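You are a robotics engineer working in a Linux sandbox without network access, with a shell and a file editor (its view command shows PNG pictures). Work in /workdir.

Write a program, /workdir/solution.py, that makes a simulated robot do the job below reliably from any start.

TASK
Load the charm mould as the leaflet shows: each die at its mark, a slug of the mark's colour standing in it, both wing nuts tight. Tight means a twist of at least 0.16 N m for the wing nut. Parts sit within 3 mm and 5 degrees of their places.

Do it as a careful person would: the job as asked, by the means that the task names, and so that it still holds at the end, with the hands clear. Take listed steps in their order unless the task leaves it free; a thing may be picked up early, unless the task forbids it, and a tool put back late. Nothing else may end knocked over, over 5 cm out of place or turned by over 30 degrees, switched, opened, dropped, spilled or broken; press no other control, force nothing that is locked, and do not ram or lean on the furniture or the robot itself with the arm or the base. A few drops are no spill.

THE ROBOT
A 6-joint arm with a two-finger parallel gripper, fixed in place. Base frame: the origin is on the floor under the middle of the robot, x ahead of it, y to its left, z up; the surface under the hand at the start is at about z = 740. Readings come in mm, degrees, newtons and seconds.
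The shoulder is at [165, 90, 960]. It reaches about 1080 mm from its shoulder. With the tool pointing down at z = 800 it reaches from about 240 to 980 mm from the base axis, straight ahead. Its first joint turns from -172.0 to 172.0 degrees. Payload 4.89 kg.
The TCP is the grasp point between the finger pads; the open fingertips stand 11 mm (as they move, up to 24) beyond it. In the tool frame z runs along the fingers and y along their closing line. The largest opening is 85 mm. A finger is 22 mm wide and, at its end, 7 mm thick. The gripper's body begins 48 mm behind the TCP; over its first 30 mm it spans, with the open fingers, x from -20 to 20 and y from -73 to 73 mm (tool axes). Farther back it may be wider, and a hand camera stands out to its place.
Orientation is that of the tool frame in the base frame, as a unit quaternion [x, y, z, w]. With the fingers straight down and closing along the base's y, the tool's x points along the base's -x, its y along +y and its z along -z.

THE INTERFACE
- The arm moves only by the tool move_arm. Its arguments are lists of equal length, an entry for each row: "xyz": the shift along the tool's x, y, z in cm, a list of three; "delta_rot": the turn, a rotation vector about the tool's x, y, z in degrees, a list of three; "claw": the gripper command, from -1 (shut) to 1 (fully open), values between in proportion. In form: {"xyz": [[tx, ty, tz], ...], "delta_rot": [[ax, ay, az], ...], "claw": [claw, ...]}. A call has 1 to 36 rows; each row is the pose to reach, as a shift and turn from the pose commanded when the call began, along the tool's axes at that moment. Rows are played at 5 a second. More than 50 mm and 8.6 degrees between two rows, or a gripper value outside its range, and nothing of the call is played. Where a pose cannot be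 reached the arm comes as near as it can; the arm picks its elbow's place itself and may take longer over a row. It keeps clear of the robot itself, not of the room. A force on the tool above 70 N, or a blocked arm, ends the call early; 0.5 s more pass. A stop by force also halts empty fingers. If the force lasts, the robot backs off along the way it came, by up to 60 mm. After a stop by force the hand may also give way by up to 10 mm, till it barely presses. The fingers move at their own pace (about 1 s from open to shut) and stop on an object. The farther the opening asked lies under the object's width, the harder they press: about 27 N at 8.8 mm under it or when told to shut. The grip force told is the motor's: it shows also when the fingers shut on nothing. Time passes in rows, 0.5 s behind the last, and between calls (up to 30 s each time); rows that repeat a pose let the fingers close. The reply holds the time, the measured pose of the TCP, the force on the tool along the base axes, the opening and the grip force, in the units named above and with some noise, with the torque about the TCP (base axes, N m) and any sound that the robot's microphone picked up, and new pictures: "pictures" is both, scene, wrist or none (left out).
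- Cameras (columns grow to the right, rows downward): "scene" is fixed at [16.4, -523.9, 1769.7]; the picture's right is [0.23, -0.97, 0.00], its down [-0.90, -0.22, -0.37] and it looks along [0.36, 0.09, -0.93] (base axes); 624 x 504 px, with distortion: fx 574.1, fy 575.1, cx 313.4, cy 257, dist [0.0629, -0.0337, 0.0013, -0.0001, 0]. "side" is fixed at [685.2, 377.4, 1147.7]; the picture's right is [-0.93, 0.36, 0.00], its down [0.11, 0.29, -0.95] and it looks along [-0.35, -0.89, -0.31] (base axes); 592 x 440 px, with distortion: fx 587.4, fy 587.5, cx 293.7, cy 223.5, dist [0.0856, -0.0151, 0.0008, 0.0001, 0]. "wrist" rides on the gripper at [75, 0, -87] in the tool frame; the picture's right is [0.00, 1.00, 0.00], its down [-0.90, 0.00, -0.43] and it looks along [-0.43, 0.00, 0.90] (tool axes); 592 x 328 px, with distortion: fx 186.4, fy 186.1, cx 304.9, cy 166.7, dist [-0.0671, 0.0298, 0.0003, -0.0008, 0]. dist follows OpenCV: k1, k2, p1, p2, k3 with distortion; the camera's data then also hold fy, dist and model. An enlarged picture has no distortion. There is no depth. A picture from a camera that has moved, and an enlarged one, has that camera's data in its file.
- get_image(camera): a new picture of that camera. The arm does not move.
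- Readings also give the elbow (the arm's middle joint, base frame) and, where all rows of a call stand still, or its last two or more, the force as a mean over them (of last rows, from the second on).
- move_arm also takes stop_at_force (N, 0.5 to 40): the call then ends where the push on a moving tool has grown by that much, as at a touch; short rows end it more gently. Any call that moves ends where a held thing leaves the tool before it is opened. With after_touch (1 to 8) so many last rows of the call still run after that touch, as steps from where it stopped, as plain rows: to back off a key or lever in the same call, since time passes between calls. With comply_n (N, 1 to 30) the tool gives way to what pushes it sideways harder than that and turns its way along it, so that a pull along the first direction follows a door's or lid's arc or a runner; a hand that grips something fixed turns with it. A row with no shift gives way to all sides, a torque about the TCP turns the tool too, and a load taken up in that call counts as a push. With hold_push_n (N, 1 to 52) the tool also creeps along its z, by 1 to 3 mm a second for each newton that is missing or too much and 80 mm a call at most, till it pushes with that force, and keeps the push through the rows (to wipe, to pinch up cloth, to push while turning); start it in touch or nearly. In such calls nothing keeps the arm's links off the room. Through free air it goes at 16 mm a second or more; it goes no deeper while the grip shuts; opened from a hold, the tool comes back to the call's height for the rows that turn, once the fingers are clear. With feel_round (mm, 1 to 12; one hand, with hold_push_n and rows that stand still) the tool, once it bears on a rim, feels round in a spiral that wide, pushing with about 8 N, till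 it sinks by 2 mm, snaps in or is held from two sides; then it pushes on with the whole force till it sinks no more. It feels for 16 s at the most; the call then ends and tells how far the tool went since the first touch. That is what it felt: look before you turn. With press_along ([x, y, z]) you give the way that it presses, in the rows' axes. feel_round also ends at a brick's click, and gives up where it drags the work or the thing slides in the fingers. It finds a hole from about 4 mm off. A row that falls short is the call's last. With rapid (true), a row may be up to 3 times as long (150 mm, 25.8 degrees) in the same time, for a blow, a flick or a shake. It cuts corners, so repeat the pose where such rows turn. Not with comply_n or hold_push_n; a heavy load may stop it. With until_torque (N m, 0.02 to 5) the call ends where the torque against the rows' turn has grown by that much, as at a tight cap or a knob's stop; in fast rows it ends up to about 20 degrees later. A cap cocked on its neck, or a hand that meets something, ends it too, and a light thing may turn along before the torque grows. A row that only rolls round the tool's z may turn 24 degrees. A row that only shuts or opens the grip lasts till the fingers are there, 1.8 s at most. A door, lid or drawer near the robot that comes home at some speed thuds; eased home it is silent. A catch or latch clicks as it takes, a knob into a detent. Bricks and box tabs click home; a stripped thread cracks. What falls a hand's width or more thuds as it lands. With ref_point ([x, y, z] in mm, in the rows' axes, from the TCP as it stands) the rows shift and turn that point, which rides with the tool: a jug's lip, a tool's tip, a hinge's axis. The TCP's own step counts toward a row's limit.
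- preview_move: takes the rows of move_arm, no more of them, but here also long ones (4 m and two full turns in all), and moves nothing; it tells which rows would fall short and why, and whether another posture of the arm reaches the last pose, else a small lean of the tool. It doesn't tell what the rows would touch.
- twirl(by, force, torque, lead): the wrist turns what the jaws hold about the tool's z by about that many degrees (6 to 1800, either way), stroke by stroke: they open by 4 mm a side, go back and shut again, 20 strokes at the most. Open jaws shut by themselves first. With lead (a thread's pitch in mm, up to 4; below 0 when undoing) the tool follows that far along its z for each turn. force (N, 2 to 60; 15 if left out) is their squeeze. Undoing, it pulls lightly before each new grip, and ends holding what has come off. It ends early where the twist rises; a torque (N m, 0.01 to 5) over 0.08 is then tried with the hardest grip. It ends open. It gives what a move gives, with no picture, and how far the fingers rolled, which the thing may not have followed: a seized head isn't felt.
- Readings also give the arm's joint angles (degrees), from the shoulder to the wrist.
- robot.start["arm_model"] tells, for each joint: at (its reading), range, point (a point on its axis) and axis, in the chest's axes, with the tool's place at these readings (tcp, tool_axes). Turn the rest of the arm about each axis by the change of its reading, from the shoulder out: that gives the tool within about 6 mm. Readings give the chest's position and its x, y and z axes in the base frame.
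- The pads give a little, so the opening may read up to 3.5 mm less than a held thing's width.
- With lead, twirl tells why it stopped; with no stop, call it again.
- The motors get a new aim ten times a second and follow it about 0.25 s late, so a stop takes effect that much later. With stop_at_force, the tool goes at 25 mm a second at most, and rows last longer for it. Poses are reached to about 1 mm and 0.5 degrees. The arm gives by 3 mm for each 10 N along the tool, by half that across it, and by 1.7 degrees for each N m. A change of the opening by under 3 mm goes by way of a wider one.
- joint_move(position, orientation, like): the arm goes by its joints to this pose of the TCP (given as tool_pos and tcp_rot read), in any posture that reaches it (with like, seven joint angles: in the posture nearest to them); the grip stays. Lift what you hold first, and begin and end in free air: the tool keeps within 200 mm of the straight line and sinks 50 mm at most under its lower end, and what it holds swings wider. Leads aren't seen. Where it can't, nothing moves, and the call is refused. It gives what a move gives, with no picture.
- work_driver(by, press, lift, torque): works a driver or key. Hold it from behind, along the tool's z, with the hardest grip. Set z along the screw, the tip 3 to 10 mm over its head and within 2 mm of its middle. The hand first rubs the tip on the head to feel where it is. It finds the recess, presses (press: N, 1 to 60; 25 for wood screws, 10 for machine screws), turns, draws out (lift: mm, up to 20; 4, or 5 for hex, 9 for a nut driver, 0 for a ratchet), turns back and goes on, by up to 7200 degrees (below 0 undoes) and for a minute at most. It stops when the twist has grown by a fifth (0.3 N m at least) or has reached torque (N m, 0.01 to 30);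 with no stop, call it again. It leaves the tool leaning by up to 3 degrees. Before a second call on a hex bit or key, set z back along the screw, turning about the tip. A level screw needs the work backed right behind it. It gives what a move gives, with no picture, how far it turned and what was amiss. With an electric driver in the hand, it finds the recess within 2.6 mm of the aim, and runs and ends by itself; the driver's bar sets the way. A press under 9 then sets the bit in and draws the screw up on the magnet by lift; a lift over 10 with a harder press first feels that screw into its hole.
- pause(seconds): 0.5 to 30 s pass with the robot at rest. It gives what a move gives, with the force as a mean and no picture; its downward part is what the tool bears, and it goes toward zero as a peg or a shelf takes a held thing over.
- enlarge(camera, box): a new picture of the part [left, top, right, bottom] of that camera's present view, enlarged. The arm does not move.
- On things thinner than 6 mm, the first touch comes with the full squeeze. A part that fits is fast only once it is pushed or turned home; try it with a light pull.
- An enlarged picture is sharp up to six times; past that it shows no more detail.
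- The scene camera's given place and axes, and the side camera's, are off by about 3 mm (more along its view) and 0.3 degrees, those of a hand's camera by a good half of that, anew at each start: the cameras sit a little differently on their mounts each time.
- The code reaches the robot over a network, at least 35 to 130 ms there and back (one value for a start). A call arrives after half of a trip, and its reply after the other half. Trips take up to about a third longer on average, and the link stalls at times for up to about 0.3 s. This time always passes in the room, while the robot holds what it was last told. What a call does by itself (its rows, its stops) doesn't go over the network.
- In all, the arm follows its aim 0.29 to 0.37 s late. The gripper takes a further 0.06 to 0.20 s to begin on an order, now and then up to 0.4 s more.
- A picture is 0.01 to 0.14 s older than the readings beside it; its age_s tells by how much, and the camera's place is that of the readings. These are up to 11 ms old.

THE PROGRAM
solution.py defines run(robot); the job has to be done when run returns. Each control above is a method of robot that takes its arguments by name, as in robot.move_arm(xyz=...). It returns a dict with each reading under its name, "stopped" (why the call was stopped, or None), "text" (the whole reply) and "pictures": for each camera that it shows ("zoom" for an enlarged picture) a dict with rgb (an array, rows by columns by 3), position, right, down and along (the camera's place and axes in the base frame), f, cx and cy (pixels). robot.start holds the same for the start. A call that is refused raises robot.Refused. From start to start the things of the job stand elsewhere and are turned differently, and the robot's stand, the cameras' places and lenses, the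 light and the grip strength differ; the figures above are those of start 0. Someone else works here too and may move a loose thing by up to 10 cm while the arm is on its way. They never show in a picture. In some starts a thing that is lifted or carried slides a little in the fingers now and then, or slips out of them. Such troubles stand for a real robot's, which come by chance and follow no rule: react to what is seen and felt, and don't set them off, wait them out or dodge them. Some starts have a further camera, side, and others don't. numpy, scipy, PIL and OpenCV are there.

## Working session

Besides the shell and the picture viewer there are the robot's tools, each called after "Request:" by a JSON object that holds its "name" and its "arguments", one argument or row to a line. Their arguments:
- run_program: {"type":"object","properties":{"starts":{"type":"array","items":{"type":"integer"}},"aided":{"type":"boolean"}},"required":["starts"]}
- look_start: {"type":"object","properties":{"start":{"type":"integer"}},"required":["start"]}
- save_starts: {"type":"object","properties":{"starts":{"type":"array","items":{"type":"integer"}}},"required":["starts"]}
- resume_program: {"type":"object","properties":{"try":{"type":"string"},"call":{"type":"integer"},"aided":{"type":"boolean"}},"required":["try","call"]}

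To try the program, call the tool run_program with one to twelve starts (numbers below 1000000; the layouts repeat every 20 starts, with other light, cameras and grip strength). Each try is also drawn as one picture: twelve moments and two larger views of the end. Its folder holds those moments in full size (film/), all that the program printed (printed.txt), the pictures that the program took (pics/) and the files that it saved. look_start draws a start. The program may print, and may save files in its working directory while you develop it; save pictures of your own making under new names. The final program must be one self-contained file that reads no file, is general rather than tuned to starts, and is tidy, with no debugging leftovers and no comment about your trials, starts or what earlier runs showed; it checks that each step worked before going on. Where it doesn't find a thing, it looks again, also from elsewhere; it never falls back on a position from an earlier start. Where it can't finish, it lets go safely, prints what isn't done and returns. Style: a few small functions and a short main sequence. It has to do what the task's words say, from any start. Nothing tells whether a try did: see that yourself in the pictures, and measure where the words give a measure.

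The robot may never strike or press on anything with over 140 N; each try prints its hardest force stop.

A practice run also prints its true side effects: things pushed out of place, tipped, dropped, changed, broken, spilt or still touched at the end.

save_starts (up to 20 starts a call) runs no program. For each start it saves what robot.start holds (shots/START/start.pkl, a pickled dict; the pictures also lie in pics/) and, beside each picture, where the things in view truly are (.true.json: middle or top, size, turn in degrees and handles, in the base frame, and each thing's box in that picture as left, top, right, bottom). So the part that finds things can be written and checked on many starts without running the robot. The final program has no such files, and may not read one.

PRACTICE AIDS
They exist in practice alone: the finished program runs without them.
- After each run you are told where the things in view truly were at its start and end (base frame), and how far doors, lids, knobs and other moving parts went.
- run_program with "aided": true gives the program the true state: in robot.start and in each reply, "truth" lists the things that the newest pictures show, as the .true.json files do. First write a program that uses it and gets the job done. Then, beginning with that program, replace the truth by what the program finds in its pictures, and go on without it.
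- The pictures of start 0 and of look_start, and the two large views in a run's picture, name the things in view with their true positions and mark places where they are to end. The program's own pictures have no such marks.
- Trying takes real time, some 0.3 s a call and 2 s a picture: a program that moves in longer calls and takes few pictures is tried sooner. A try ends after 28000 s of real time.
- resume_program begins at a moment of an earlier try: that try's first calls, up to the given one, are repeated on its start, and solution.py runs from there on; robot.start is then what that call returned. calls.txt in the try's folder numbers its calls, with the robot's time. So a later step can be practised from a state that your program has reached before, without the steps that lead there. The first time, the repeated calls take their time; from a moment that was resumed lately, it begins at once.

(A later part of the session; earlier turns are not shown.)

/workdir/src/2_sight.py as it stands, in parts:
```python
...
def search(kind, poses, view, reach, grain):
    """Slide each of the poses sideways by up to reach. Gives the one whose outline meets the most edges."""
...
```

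Request:
{"name": "run_program", "arguments": {
  "starts": [513,600,601,602,603,604,605,606,607,608,609],
  "aided": false
}}

```text
start 513: the program ran to its end; ended at 1204 s after 612 calls; force stops 0; side effects: none; picture: runs/033_start513/film.png
truly, at the start (base frame, mm): flower die middle [475.0, 213.0, 751.0], turned -161.0 degrees; plastic slug middle [430.0, -264.0, 751.0], turned -20.0 degrees; star die middle [349.0, 72.0, 751.0], turned 76.0 degrees; plastic slug middle [546.0, -213.0, 751.0], turned 147.0 degrees; heart die middle [609.0, 185.0, 751.0], turned -172.0 degrees; plastic slug middle [458.0, -92.0, 751.0], turned -93.0 degrees; press bar middle [750.0, -8.0, 749.0], turned 92.0 degrees; die spring middle [689.0, -341.0, 752.0], turned -117.0 degrees; die spring middle [714.0, -215.0, 752.0], turned 148.0 degrees; wing nut middle [665.0, -115.0, 750.0], turned -99.0 degrees; wing nut middle [590.0, -271.0, 750.0], turned -37.0 degrees; mould base middle [553.0, -5.0, 792.0], turned -90.0 degrees; tall stem middle [750.0, 303.0, 818.0], turned -90.0 degrees; leaflet middle [893.0, 39.0, 873.0], turned -90.0 degrees; flower centre middle [530.0, 350.0, 746.0], turned -90.0 degrees; ladybird middle [600.0, 350.0, 746.0], turned -60.0 degrees
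truly, at the end (base frame, mm): flower die middle [561.0, 50.0, 765.0], turned -90.0 degrees; plastic slug middle [562.0, 50.0, 781.0], turned -51.0 degrees; star die middle [561.0, -6.0, 765.0], turned -90.0 degrees; plastic slug middle [561.0, -5.0, 781.0], turned 101.0 degrees; heart die middle [561.0, -62.0, 765.0], turned -90.0 degrees; plastic slug middle [562.0, -62.0, 781.0], turned -153.0 degrees; press bar middle [561.0, -6.0, 801.0], turned 90.0 degrees; die spring middle [560.0, -106.0, 822.0], turned -158.0 degrees; die spring middle [560.0, 95.0, 822.0], turned 101.0 degrees; wing nut middle [561.0, -106.0, 846.0], turned -90.0 degrees; wing nut middle [561.0, 94.0, 846.0], turned 90.0 degrees; mould base middle [554.0, -6.0, 792.0], turned -90.0 degrees; leaflet middle [893.0, 39.0, 873.0], turned -90.0 degrees
The mould is loaded and both wing nuts are tight.

start 600: the program ran to its end; ended at 1236 s after 636 calls; force stops 0; side effects: none; picture: runs/033_start600/film.png
truly, at the start (base frame, mm): flower die middle [517.0, -247.0, 751.0], turned 94.0 degrees; plastic slug middle [153.0, -655.0, 751.0], turned 39.0 degrees; star die middle [415.0, -305.0, 751.0], turned -2.0 degrees; plastic slug middle [351.0, -483.0, 751.0], turned 57.0 degrees; heart die middle [625.0, -276.0, 751.0], turned 141.0 degrees; plastic slug middle [300.0, -667.0, 751.0], turned -18.0 degrees; press bar middle [383.0, -704.0, 749.0], turned -148.0 degrees; die spring middle [252.0, -795.0, 752.0], turned 132.0 degrees; die spring middle [293.0, -525.0, 752.0], turned -62.0 degrees; wing nut middle [370.0, -867.0, 750.0], turned -48.0 degrees; wing nut middle [167.0, -618.0, 750.0], turned -37.0 degrees; flower centre middle [658.0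, -233.0, 746.0], turned -135.0 degrees; ladybird middle [707.0, -283.0, 746.0], turned -105.0 degrees; mould base middle [423.0, -501.0, 792.0], turned -135.0 degrees; flower centre middle [707.0, -184.0, 746.0], turned -135.0 degrees; tall stem middle [780.0, -422.0, 818.0], turned -135.0 degrees
truly, at the end (base frame, mm): flower die middle [468.0, -467.0, 765.0], turned -135.0 degrees; plastic slug middle [467.0, -468.0, 781.0], turned 9.0 degrees; star die middle [428.0, -507.0, 765.0], turned -135.0 degrees; plastic slug middle [428.0, -508.0, 781.0], turned -33.0 degrees; heart die middle [388.0, -546.0, 765.0], turned -135.0 degrees; plastic slug middle [388.0, -547.0, 781.0], turned -78.0 degrees; press bar middle [428.0, -507.0, 801.0], turned 45.0 degrees; die spring middle [500.0, -436.0, 822.0], turned 67.0 degrees; die spring middle [358.0, -578.0, 822.0], turned -138.0 degrees; wing nut middle [357.0, -577.0, 846.0], turned -136.0 degrees; wing nut middle [499.0, -436.0, 846.0], turned -134.0 degrees; mould base middle [423.0, -502.0, 792.0], turned -135.0 degrees; leaflet middle [636.0, -713.0, 873.0], turned -135.0 degrees
The mould is loaded and both wing nuts are tight.

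start 601: the program ran to its end; ended at 1350 s after 692 calls; force stops 0; side effects: none; picture: runs/033_start601/film.png
truly, at the start (base frame, mm): flower die middle [791.0, -393.0, 751.0], turned -26.0 degrees; plastic slug middle [298.0, -639.0, 751.0], turned -172.0 degrees; star die middle [702.0, -324.0, 751.0], turned -20.0 degrees; plastic slug middle [536.0, -713.0, 751.0], turned 116.0 degrees; heart die middle [791.0, -495.0, 751.0], turned 85.0 degrees; plastic slug middle [475.0, -714.0, 751.0], turned 104.0 degrees; press bar middle [660.0, -630.0, 749.0], turned -111.0 degrees; die spring middle [402.0, -537.0, 752.0], turned 137.0 degrees; die spring middle [526.0, -433.0, 752.0], turned 15.0 degrees; wing nut middle [433.0, -887.0, 750.0], turned 0.0 degrees; wing nut middle [433.0, -684.0, 750.0], turned 30.0 degrees
truly, at the end (base frame, mm): flower die middle [573.0, -503.0, 765.0], turned -135.0 degrees; plastic slug middle [574.0, -503.0, 781.0], turned -139.0 degrees; star die middle [534.0, -542.0, 765.0], turned -135.0 degrees; plastic slug middle [535.0, -543.0, 781.0], turned 91.0 degrees; heart die middle [495.0, -581.0, 765.0], turned -135.0 degrees; plastic slug middle [497.0, -581.0, 781.0], turned 58.0 degrees; press bar middle [534.0, -541.0, 801.0], turned -135.0 degrees; die spring middle [605.0, -471.0, 822.0], turned 67.0 degrees; die spring middle [463.0, -612.0, 822.0], turned -69.0 degrees; wing nut middle [463.0, -613.0, 846.0], turned -138.0 degrees; wing nut middle [605.0, -471.0, 846.0], turned 42.0 degrees; mould base middle [529.0, -537.0, 792.0], turned -135.0 degrees; leaflet middle [707.0, -846.0, 873.0], turned -134.0 degrees
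heart die: it slipped out of the fingers
slug for the flower: it slipped out of the fingers
The mould is loaded and both wing nuts are tight.

start 602: the program ran to its end; ended at 1113 s after 552 calls; force stops 0; side effects: none; picture: runs/033_start602/film.png
truly, at the start (base frame, mm): flower die middle [545.0, 344.0, 751.0], turned -5.0 degrees; plastic slug middle [665.0, -241.0, 751.0], turned 164.0 degrees; star die middle [393.0, 184.0, 751.0], turned 119.0 degrees; plastic slug middle [714.0, -38.0, 751.0], turned -170.0 degrees; heart die middle [684.0, 293.0, 751.0], turned 90.0 degrees; plastic slug middle [611.0, -135.0, 751.0], turned 66.0 degrees; press bar middle [659.0, 64.0, 749.0], turned -89.0 degrees; die spring middle [751.0, -14.0, 752.0], turned -87.0 degrees; die spring middle [737.0, -212.0, 752.0], turned 158.0 degrees; wing nut middle [697.0, -131.0, 750.0], turned -134.0 degrees; wing nut middle [656.0, -307.0, 750.0], turned -146.0 degrees; flower centre middle [530.0, 400.0, 746.0], turned -90.0 degrees; ladybird middle [600.0, 400.0, 746.0], turned -60.0 degrees; tall stem middle [750.0, 353.0, 818.0], turned -90.0 degrees; flower centre middle [530.0, 470.0, 746.0], turned -90.0 degrees; flower centre middle [600.0, 470.0, 746.0], turned -90.0 degrees
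truly, at the end (base frame, mm): flower die middle [561.0, 102.0, 765.0], turned -90.0 degrees; plastic slug middle [561.0, 101.0, 781.0], turned 43.0 degrees; star die middle [560.0, 46.0, 765.0], turned -91.0 degrees; plastic slug middle [560.0, 45.0, 781.0], turned 99.0 degrees; heart die middle [560.0, -11.0, 765.0], turned -91.0 degrees; plastic slug middle [560.0, -11.0, 781.0], turned 35.0 degrees; press bar middle [561.0, 46.0, 801.0], turned -90.0 degrees; die spring middle [561.0, -54.0, 822.0], turned 121.0 degrees; die spring middle [562.0, 146.0, 822.0], turned -125.0 degrees; wing nut middle [561.0, 145.0, 846.0], turned -90.0 degrees; wing nut middle [560.0, -55.0, 846.0], turned 90.0 degrees; mould base middle [553.0, 45.0, 792.0], turned -90.0 degrees; leaflet middle [909.0, 80.0, 873.0], turned -91.0 degrees
The mould is loaded and both wing nuts are tight.

start 603: the program ran to its end; ended at 1079 s after 538 calls; force stops 0; side effects: none; picture: runs/033_start603/film.png
truly, at the start (base frame, mm): flower die middle [464.0, 229.0, 751.0], turned -41.0 degrees; plastic slug middle [443.0, -171.0, 751.0], turned 32.0 degrees; star die middle [422.0, 32.0, 751.0], turned -94.0 degrees; plastic slug middle [486.0, -21.0, 751.0], turned -169.0 degrees; heart die middle [590.0, 250.0, 751.0], turned 138.0 degrees; plastic slug middle [479.0, -63.0, 751.0], turned -109.0 degrees; press bar middle [706.0, 45.0, 749.0], turned -90.0 degrees; die spring middle [709.0, -121.0, 752.0], turned 130.0 degrees; die spring middle [646.0, 161.0, 752.0], turned 67.0 degrees; wing nut middle [670.0, -177.0, 750.0], turned -43.0 degrees; wing nut middle [693.0, -290.0, 750.0], turned -149.0 degrees; mould base middle [553.0, 45.0, 792.0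], turned -90.0 degrees
truly, at the end (base frame, mm): flower die middle [560.0, 102.0, 765.0], turned -90.0 degrees; plastic slug middle [560.0, 101.0, 781.0], turned -14.0 degrees; star die middle [560.0, 45.0, 765.0], turned -91.0 degrees; plastic slug middle [560.0, 45.0, 781.0], turned 130.0 degrees; heart die middle [560.0, -11.0, 765.0], turned -90.0 degrees; plastic slug middle [560.0, -11.0, 781.0], turned 175.0 degrees; press bar middle [560.0, 46.0, 801.0], turned -90.0 degrees; die spring middle [559.0, -55.0, 822.0], turned 56.0 degrees; die spring middle [560.0, 145.0, 822.0], turned 157.0 degrees; wing nut middle [560.0, -55.0, 846.0], turned -90.0 degrees; wing nut middle [560.0, 145.0, 846.0], turned -93.0 degrees; mould base middle [553.0, 45.0, 792.0], turned -90.0 degrees; leaflet middle [898.0, 111.0, 873.0], turned -91.0 degrees
The mould is loaded and both wing nuts are tight.

start 604: the program ran to its end; ended at 1129 s after 616 calls; force stops 0; side effects: none; picture: runs/033_start604/film.png
truly, at the start (base frame, mm): flower die middle [613.0, 188.0, 751.0], turned -33.0 degrees; plastic slug middle [590.0, -344.0, 751.0], turned -101.0 degrees; star die middle [538.0, 86.0, 751.0], turned -15.0 degrees; plastic slug middle [545.0, -373.0, 751.0], turned -67.0 degrees; heart die middle [655.0, 118.0, 751.0], turned 84.0 degrees; plastic slug middle [580.0, -286.0, 751.0], turned -12.0 degrees; press bar middle [750.0, -147.0, 749.0], turned -116.0 degrees; die spring middle [524.0, -243.0, 752.0], turned 117.0 degrees; die spring middle [523.0, -182.0, 752.0], turned 21.0 degrees; wing nut middle [743.0, -316.0, 750.0], turned -129.0 degrees; wing nut middle [718.0, -411.0, 750.0], turned 39.0 degrees; mould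 base middle [603.0, -105.0, 792.0], turned -90.0 degrees; leaflet middle [933.0, -96.0, 873.0], turned -91.0 degrees; tall stem middle [800.0, 203.0, 818.0], turned -90.0 degrees; flower centre middle [580.0, 250.0, 746.0], turned -90.0 degrees; ladybird middle [650.0, 250.0, 746.0], turned -60.0 degrees
truly, at the end (base frame, mm): flower die middle [611.0, -49.0, 765.0], turned -90.0 degrees; plastic slug middle [609.0, -50.0, 781.0], turned -161.0 degrees; star die middle [610.0, -105.0, 765.0], turned -90.0 degrees; plastic slug middle [609.0, -105.0, 781.0], turned -127.0 degrees; heart die middle [611.0, -161.0, 765.0], turned -90.0 degrees; plastic slug middle [611.0, -162.0, 781.0], turned -56.0 degrees; press bar middle [611.0, -105.0, 801.0], turned 90.0 degrees; die spring middle [611.0, -5.0, 822.0], turned 57.0 degrees; die spring middle [612.0, -206.0, 822.0], turned 23.0 degrees; wing nut middle [611.0, -205.0, 846.0], turned 87.0 degrees; wing nut middle [610.0, -5.0, 846.0], turned -90.0 degrees; mould base middle [603.0, -105.0, 792.0], turned -90.0 degrees; leaflet middle [933.0, -96.0, 873.0], turned -91.0 degrees
The mould is loaded and both wing nuts are tight.

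start 605: the program ran to its end; ended at 1491 s after 762 calls; force stops 0; side effects: none; picture: runs/033_start605/film.png
truly, at the start (base frame, mm): flower die middle [593.0, 267.0, 751.0], turned -162.0 degrees; plastic slug middle [493.0, -44.0, 751.0], turned -82.0 degrees; star die middle [519.0, 222.0, 751.0], turned 108.0 degrees; plastic slug middle [732.0, -136.0, 751.0], turned -48.0 degrees; heart die middle [698.0, 357.0, 751.0], turned 64.0 degrees; plastic slug middle [467.0, 13.0, 751.0], turned -87.0 degrees; press bar middle [746.0, 52.0, 749.0], turned -93.0 degrees; die spring middle [511.0, -148.0, 752.0], turned -168.0 degrees; die spring middle [568.0, -101.0, 752.0], turned -157.0 degrees; wing nut middle [675.0, -182.0, 750.0], turned -102.0 degrees; wing nut middle [625.0, -227.0, 750.0], turned 30.0 degrees; mould base middle [603.0, 95.0, 792.0], turned -90.0 degrees
truly, at the end (base frame, mm): flower die middle [610.0, 151.0, 765.0], turned -90.0 degrees; plastic slug middle [610.0, 152.0, 781.0], turned 23.0 degrees; star die middle [610.0, 95.0, 765.0], turned -90.0 degrees; plastic slug middle [610.0, 94.0, 781.0], turned -108.0 degrees; heart die middle [610.0, 39.0, 765.0], turned -90.0 degrees; plastic slug middle [611.0, 38.0, 781.0], turned -146.0 degrees; press bar middle [610.0, 95.0, 801.0], turned 90.0 degrees; die spring middle [610.0, -4.0, 822.0], turned 132.0 degrees; die spring middle [609.0, 195.0, 822.0], turned -36.0 degrees; wing nut middle [610.0, -5.0, 846.0], turned -90.0 degrees; wing nut middle [610.0, 195.0, 846.0], turned 89.0 degrees; mould base middle [603.0, 95.0, 792.0], turned -90.0 degrees; leaflet middle [923.0, 40.0, 873.0], turned -89.0 degrees
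flower die: the arm was stopped on its way
While putting a part down: it slipped out of the fingers
flower die: it slipped out of the fingers
star die: it slipped out of the fingers
The mould is loaded and both wing nuts are tight.

start 606: the program ran to its end; ended at 1089 s after 560 calls; force stops 0; side effects: none; picture: runs/033_start606/film.png
truly, at the start (base frame, mm): flower die middle [491.0, -255.0, 751.0], turned 162.0 degrees; plastic slug middle [226.0, -578.0, 751.0], turned 150.0 degrees; star die middle [359.0, -287.0, 751.0], turned 85.0 degrees; plastic slug middle [258.0, -637.0, 751.0], turned -48.0 degrees; heart die middle [665.0, -411.0, 751.0], turned 0.0 degrees; plastic slug middle [329.0, -339.0, 751.0], turned 3.0 degrees; press bar middle [484.0, -630.0, 749.0], turned -139.0 degrees; die spring middle [366.0, -609.0, 752.0], turned 131.0 degrees; die spring middle [640.0, -508.0, 752.0], turned -58.0 degrees; wing nut middle [282.0, -783.0, 750.0], turned 73.0 degrees; wing nut middle [329.0, -725.0, 750.0], turned 2.0 degrees; mould base middle [458.0, -465.0, 792.0], turned -135.0 degrees
truly, at the end (base frame, mm): flower die middle [502.0, -431.0, 765.0], turned -135.0 degrees; plastic slug middle [501.0, -432.0, 781.0], turned 106.0 degrees; star die middle [463.0, -471.0, 765.0], turned -135.0 degrees; plastic slug middle [462.0, -472.0, 781.0], turned -90.0 degrees; heart die middle [424.0, -511.0, 765.0], turned -135.0 degrees; plastic slug middle [423.0, -512.0, 781.0], turned -41.0 degrees; press bar middle [463.0, -472.0, 801.0], turned -135.0 degrees; die spring middle [393.0, -543.0, 822.0], turned 103.0 degrees; die spring middle [534.0, -401.0, 822.0], turned -131.0 degrees; wing nut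 middle [393.0, -542.0, 846.0], turned 45.0 degrees; wing nut middle [534.0, -400.0, 846.0], turned -134.0 degrees; mould base middle [458.0, -466.0, 792.0], turned -135.0 degrees; leaflet middle [660.0, -750.0, 873.0], turned -143.0 degrees
star die: it slipped out of the fingers
The mould is loaded and both wing nuts are tight.

start 607: the program ran to its end; ended at 1112 s after 547 calls; force stops 0; side effects: none; picture: runs/033_start607/film.png
truly, at the start (base frame, mm): flower die middle [642.0, 240.0, 751.0], turned -115.0 degrees; plastic slug middle [589.0, -114.0, 751.0], turned -7.0 degrees; star die middle [416.0, 257.0, 751.0], turned 176.0 degrees; plastic slug middle [562.0, -161.0, 751.0], turned -172.0 degrees; heart die middle [727.0, 235.0, 751.0], turned 124.0 degrees; plastic slug middle [528.0, -189.0, 751.0], turned -160.0 degrees; press bar middle [708.0, 44.0, 749.0], turned -77.0 degrees; die spring middle [545.0, -274.0, 752.0], turned 179.0 degrees; die spring middle [603.0, -154.0, 752.0], turned 166.0 degrees; wing nut middle [808.0, -97.0, 750.0], turned -63.0 degrees; wing nut middle [800.0, -150.0, 750.0], turned -178.0 degrees; mould base middle [603.0, 45.0, 792.0], turned -90.0 degrees
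truly, at the end (base frame, mm): flower die middle [611.0, 101.0, 765.0], turned -90.0 degrees; plastic slug middle [611.0, 100.0, 781.0], turned -8.0 degrees; star die middle [611.0, 45.0, 765.0], turned -90.0 degrees; plastic slug middle [612.0, 43.0, 781.0], turned 128.0 degrees; heart die middle [611.0, -11.0, 765.0], turned -90.0 degrees; plastic slug middle [612.0, -13.0, 781.0], turned 80.0 degrees; press bar middle [611.0, 45.0, 801.0], turned -90.0 degrees; die spring middle [610.0, 144.0, 822.0], turned -45.0 degrees; die spring middle [610.0, -56.0, 822.0], turned 112.0 degrees; wing nut middle [611.0, 144.0, 846.0], turned 91.0 degrees; wing nut middle [611.0, -56.0, 846.0], turned 89.0 degrees; mould base middle [604.0, 44.0, 792.0], turned -90.0 degrees; leaflet middle [951.0, 2.0, 873.0], turned -87.0 degrees
heart die: it is not where it was seen
The mould is loaded and both wing nuts are tight.

start 608: the program ran to its end; ended at 1221 s after 599 calls; force stops 0; side effects: none; picture: runs/033_start608/film.png
truly, at the start (base frame, mm): flower die middle [740.0, -399.0, 751.0], turned -171.0 degrees; plastic slug middle [177.0, -583.0, 751.0], turned -105.0 degrees; star die middle [565.0, -270.0, 751.0], turned -29.0 degrees; plastic slug middle [338.0, -529.0, 751.0], turned -118.0 degrees; heart die middle [663.0, -303.0, 751.0], turned -120.0 degrees; plastic slug middle [341.0, -600.0, 751.0], turned -83.0 degrees; press bar middle [581.0, -554.0, 749.0], turned 39.0 degrees; die spring middle [473.0, -323.0, 752.0], turned 47.0 degrees; die spring middle [403.0, -638.0, 752.0], turned 72.0 degrees; wing nut middle [304.0, -713.0, 750.0], turned -128.0 degrees; wing nut middle [239.0, -773.0, 750.0], turned -34.0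 degrees; flower centre middle [728.0, -163.0, 746.0], turned -135.0 degrees; flower centre middle [778.0, -113.0, 746.0], turned -135.0 degrees; flower centre middle [827.0, -64.0, 746.0], turned -135.0 degrees; ladybird middle [778.0, -212.0, 746.0], turned -105.0 degrees; flower centre middle [827.0, -163.0, 746.0], turned -135.0 degrees
truly, at the end (base frame, mm): flower die middle [539.0, -396.0, 765.0], turned -135.0 degrees; plastic slug middle [540.0, -397.0, 781.0], turned -151.0 degrees; star die middle [499.0, -436.0, 765.0], turned -135.0 degrees; plastic slug middle [499.0, -437.0, 781.0], turned 121.0 degrees; heart die middle [460.0, -475.0, 765.0], turned -135.0 degrees; plastic slug middle [460.0, -476.0, 781.0], turned -129.0 degrees; press bar middle [499.0, -435.0, 801.0], turned -135.0 degrees; die spring middle [569.0, -364.0, 822.0], turned -43.0 degrees; die spring middle [428.0, -506.0, 822.0], turned 51.0 degrees; wing nut middle [570.0, -365.0, 846.0], turned 44.0 degrees; wing nut middle [428.0, -506.0, 846.0], turned -135.0 degrees; mould base middle [494.0, -431.0, 792.0], turned -135.0 degrees; leaflet middle [753.0, -619.0, 873.0], turned -135.0 degrees
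The mould is loaded and both wing nuts are tight.

start 609: the program ran to its end; ended at 1200 s after 594 calls; force stops 0; side effects: none; picture: runs/033_start609/film.png
truly, at the start (base frame, mm): flower die middle [546.0, -269.0, 751.0], turned -76.0 degrees; plastic slug middle [431.0, -600.0, 751.0], turned -98.0 degrees; star die middle [634.0, -240.0, 751.0], turned -115.0 degrees; plastic slug middle [469.0, -662.0, 751.0], turned 52.0 degrees; heart die middle [673.0, -303.0, 751.0], turned -18.0 degrees; plastic slug middle [392.0, -485.0, 751.0], turned -3.0 degrees; press bar middle [671.0, -573.0, 749.0], turned -128.0 degrees; die spring middle [565.0, -583.0, 752.0], turned -111.0 degrees; die spring middle [425.0, -670.0, 752.0], turned 167.0 degrees; wing nut middle [395.0, -803.0, 750.0], turned -170.0 degrees; wing nut middle [363.0, -717.0, 750.0], turned 68.0 degrees; mould base middle [529.0, -465.0, 792.0], turned -135.0 degrees
truly, at the end (base frame, mm): flower die middle [574.0, -431.0, 765.0], turned -136.0 degrees; plastic slug middle [575.0, -432.0, 781.0], turned -112.0 degrees; star die middle [535.0, -471.0, 765.0], turned -135.0 degrees; plastic slug middle [535.0, -471.0, 781.0], turned -73.0 degrees; heart die middle [495.0, -510.0, 765.0], turned -136.0 degrees; plastic slug middle [495.0, -510.0, 781.0], turned -62.0 degrees; press bar middle [534.0, -470.0, 801.0], turned -135.0 degrees; die spring middle [605.0, -400.0, 822.0], turned 171.0 degrees; die spring middle [463.0, -541.0, 822.0], turned 150.0 degrees; wing nut middle [464.0, -541.0, 846.0], turned -137.0 degrees; wing nut middle [605.0, -400.0, 846.0], turned -135.0 degrees; mould base middle [530.0, -466.0, 792.0], turned -135.0 degrees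; leaflet middle [769.0, -708.0, 873.0], turned -139.0 degrees
flower die: it slipped out of the fingers
The mould is loaded and both wing nuts are tight.
```

View /workdir/runs/033_start605/film.png

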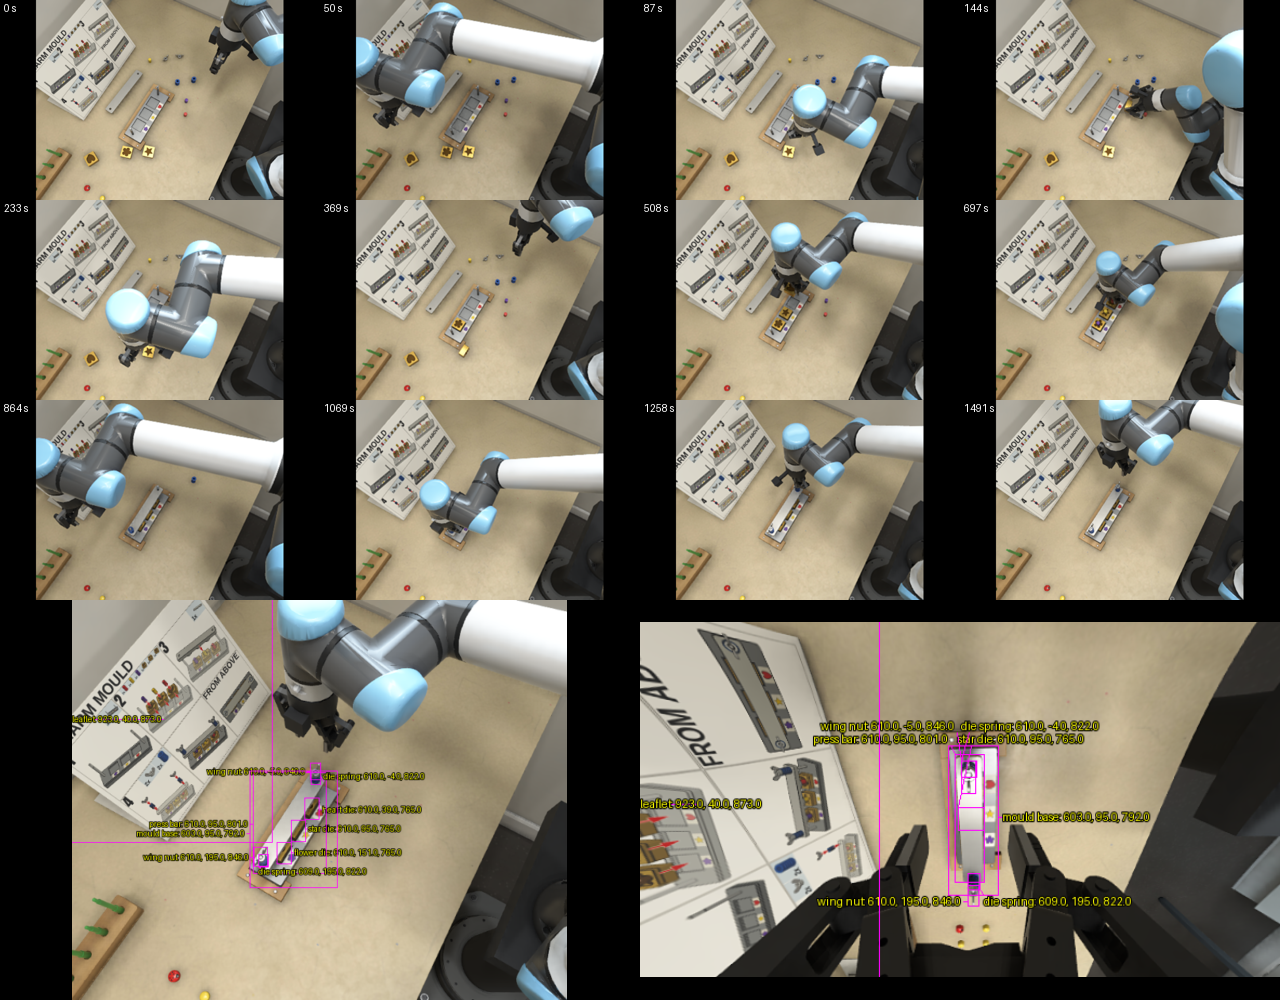

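```bash
cd /workdir && cat t33.py; grep -h "is_seated slug.*True" runs/031_*/log.txt | head -5; python3 - <<'E'
import glob,re,numpy as np
A=[]
for f in glob.glob('/workdir/runs/031_*/log.txt'):
    for l in open(f):
        m=re.search(r"is_seated slug for the (\w+) True \S+ \[(.*?)\] truth plastic slug d=\[(.*?)\]",l)
        if m: A.append([float(x) for x in m.group(2).split()][:2]+[float(x) for x in m.group(3).split()])
A=np.array(A); print(len(A),A.mean(0).round(2),A.std(0).round(2))
E
grep -h "measure SLUG" runs/031_*/log.txt | cut -c1-170 | head -40
```

```text
"slug offsets from the dies over time"
from tl import *
import sys
for d in sys.argv[1:]:
    M=runinfo(d)[0]; last={}; out=[]
    for f in sorted(glob.glob(d+'/k*.pkl')):
        D=load(f)
        for t in D['truth']:
            if 'slug' in t['name'] and abs(t['centre'][2]-781)<2:
                c=apply(inv(M),np.array(t['centre'])+D['offset']); k=int(round(c[0]/56)); o=c[:2]-[56*k,7]
                if k not in last or np.linalg.norm(o-last[k])>1.1: last[k]=o; out.append(f"{f.split('/')[-1][1:-4]}:{k}:{o.round(1)}")
    print(d,*out,sep='\n   ')
[196] is_seated slug for the flower True 0.73 [ 0.86  0.01  0.    0.    0.   -0.  ] truth plastic slug d=[-0.38  0.13 -0.39] yaw -0.2 tilt 0 est 0.0 cpu 0.1
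[223] is_seated slug for the star True 0.69 [ 0.46 -0.62  0.    0.    0.    0.  ] truth plastic slug d=[-0.4   0.16 -0.39] yaw -0.2 tilt 0 est 0.0 cpu 0.1
[224] is_seated slug for the flower True 0.7 [ 0.82 -0.05  0.    0.    0.    0.  ] truth plastic slug d=[-0.49 -0.07 -0.39] yaw -0.2 tilt 0 est 0.0 cpu 0.1
[256] is_seated slug for the heart True 0.76 [ 1.53 -0.02  0.    0.    0.   -0.  ] truth plastic slug d=[-0.34 -0.34 -0.39] yaw -0.2 tilt 0 est 0.0 cpu 0.1
[257] is_seated slug for the flower True 0.71 [ 0.85  0.02  0.    0.    0.   -0.  ] truth plastic slug d=[-0.3  -0.03 -0.38] yaw -0.2 tilt 0 est 0.0 cpu 0.1
61 [ 0.46 -0.01 -0.14  0.01  0.02] [0.57 0.41 0.42 0.44 0.25]
[182] measure SLUG change [-0.1  0.1 -0.   0. ] 0.78 truth plastic slug d=[0.39 0.82 0.33] yaw 0.3 tilt 0 est 0.3
[212] measure SLUG change [-0.  -0.1  0.5  0. ] 0.8 truth plastic slug d=[ 0.73  0.29 -0.28] yaw 0.1 tilt 0 est 0.2
[243] measure SLUG change [-0.1  0.   0.1  0. ] 0.79 truth plastic slug d=[ 0.56  0.21 -0.33] yaw 0.1 tilt 0 est 0.3
[153] measure SLUG change [-0.  -0.  -0.6 -0. ] 0.79 truth plastic slug d=[0.76 0.03 1.14] yaw 0.1 tilt 0 est 0.2
[222] measure SLUG change [-0.   0.2  0.  -0. ] 0.83 truth plastic slug d=[-0.53 -0.05 -0.01] yaw -0.2 tilt 0 est 0.3
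[268] measure SLUG change [ 0.  -0.  -0.4  0. ] 0.81 truth plastic slug d=[ 0.05  0.66 -0.02] yaw 0.2 tilt 0 est 0.2
[134] measure SLUG change [-0.   0.2  0.4 -0. ] 0.79 truth plastic slug d=[0.53 0.69 0.05] yaw 0.0 tilt 0 est 0.2
[157] measure SLUG change [-0.1  0.2  0.3 -0. ] 0.8 truth plastic slug d=[-0.2   0.1  -0.42] yaw 0.2 tilt 0 est 0.3
[193] measure SLUG change [-0.1  0.1  0.2 -0. ] 0.8 truth plastic slug d=[-0.08  0.81 -0.25] yaw -0.1 tilt 0 est 0.1
[143] measure SLUG change [-0.   0.   2.3  0. ] 0.8 truth plastic slug d=[ 0.36 -0.09 -0.88] yaw 0.4 tilt 0 est 0.0
[173] measure SLUG change [ 0.  -0.   0.4  0. ] 0.8 truth plastic slug d=[-0.52  0.81 -1.04] yaw 0.1 tilt 1 est 0.5
[204] measure SLUG change [-0.1 -0.   0.1 -0. ] 0.8 truth plastic slug d=[-0.24  0.75 -0.31] yaw -0.4 tilt 0 est 0.1
[147] measure SLUG change [-0.   0.   0.3 -0. ] 0.78 truth plastic slug d=[-0.05  0.11 -0.05] yaw -0.1 tilt 0 est 0.2
[189] measure SLUG change [ 0.  -0.1  0.7 -0. ] 0.82 truth plastic slug d=[-0.16 -0.03 -0.36] yaw 0.4 tilt 0 est 0.3
[224] measure SLUG change [-0.  -0.  -0.2 -0. ] 0.77 truth plastic slug d=[0.25 0.14 0.2 ] yaw 0.4 tilt 0 est 0.1
[170] measure SLUG change [-0.1  0.   0.6 -0. ] 0.79 truth plastic slug d=[-0.05  0.22 -0.34] yaw -0.2 tilt 0 est 0.1
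[211] measure SLUG change [-0.   0.   0.5  0. ] 0.8 truth plastic slug d=[ 0.08  0.31 -0.44] yaw 0.4 tilt 0 est 0.0
[243] measure SLUG change [-0.  0.  0. -0.] 0.79 truth plastic slug d=[ 0.47  0.15 -0.08] yaw -0.1 tilt 1 est 0.5
[138] measure SLUG change [-0.   0.2  0.2 -0. ] 0.83 truth plastic slug d=[ 0.02  0.51 -0.49] yaw -0.3 tilt 0 est 0.3
[162] measure SLUG change [-0.1  0.1  0.1 -0. ] 0.81 truth plastic slug d=[ 0.42 -0.34 -0.46] yaw -0.0 tilt 0 est 0.2
[190] measure SLUG change [-0.1  0.1  0.   0. ] 0.82 truth plastic slug d=[ 1.08  0.68 -0.06] yaw -0.2 tilt 0 est 0.3
[144] measure SLUG change [ 0.1 -0.2  0.4  0. ] 0.86 truth plastic slug d=[-0.02 -0.24 -0.77] yaw -0.5 tilt 0 est 0.3
[175] measure SLUG change [ 0.1 -0.2  0.4  0. ] 0.9 truth plastic slug d=[-0.25 -0.24 -0.44] yaw -0.2 tilt 0 est 0.3
[214] measure SLUG change [ 0.   0.   0.3 -0. ] 0.87 truth plastic slug d=[-0.21  0.2   0.07] yaw 0.0 tilt 0 est 0.2
[159] measure SLUG change [0.  0.  0.7 0. ] 0.78 truth plastic slug d=[ 0.02  0.52 -0.4 ] yaw -0.2 tilt 0 est 0.3
[187] measure SLUG change [ 0.  -0.  -0.4  0. ] 0.8 truth plastic slug d=[-0.23  0.06  0.07] yaw 0.4 tilt 0 est 0.4
[215] measure SLUG change [ 0.   0.1 -0.7  0. ] 0.78 truth plastic slug d=[0.39 0.55 1.02] yaw 0.0 tilt 0 est 0.2
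[133] measure SLUG change [-0.  -0.1  0.  -0. ] 0.81 truth plastic slug d=[ 0.35 -0.22  0.23] yaw 0.4 tilt 0 est 0.1
[161] measure SLUG change [ 0.1  0.  -0.5  0. ] 0.82 truth plastic slug d=[0.81 0.68 0.93] yaw 0.1 tilt 0 est 0.1
[188] measure SLUG change [-0.1  0.1 -0.3 -0. ] 0.81 truth plastic slug d=[-0.16  0.16  0.09] yaw 0.3 tilt 0 est 0.5
```

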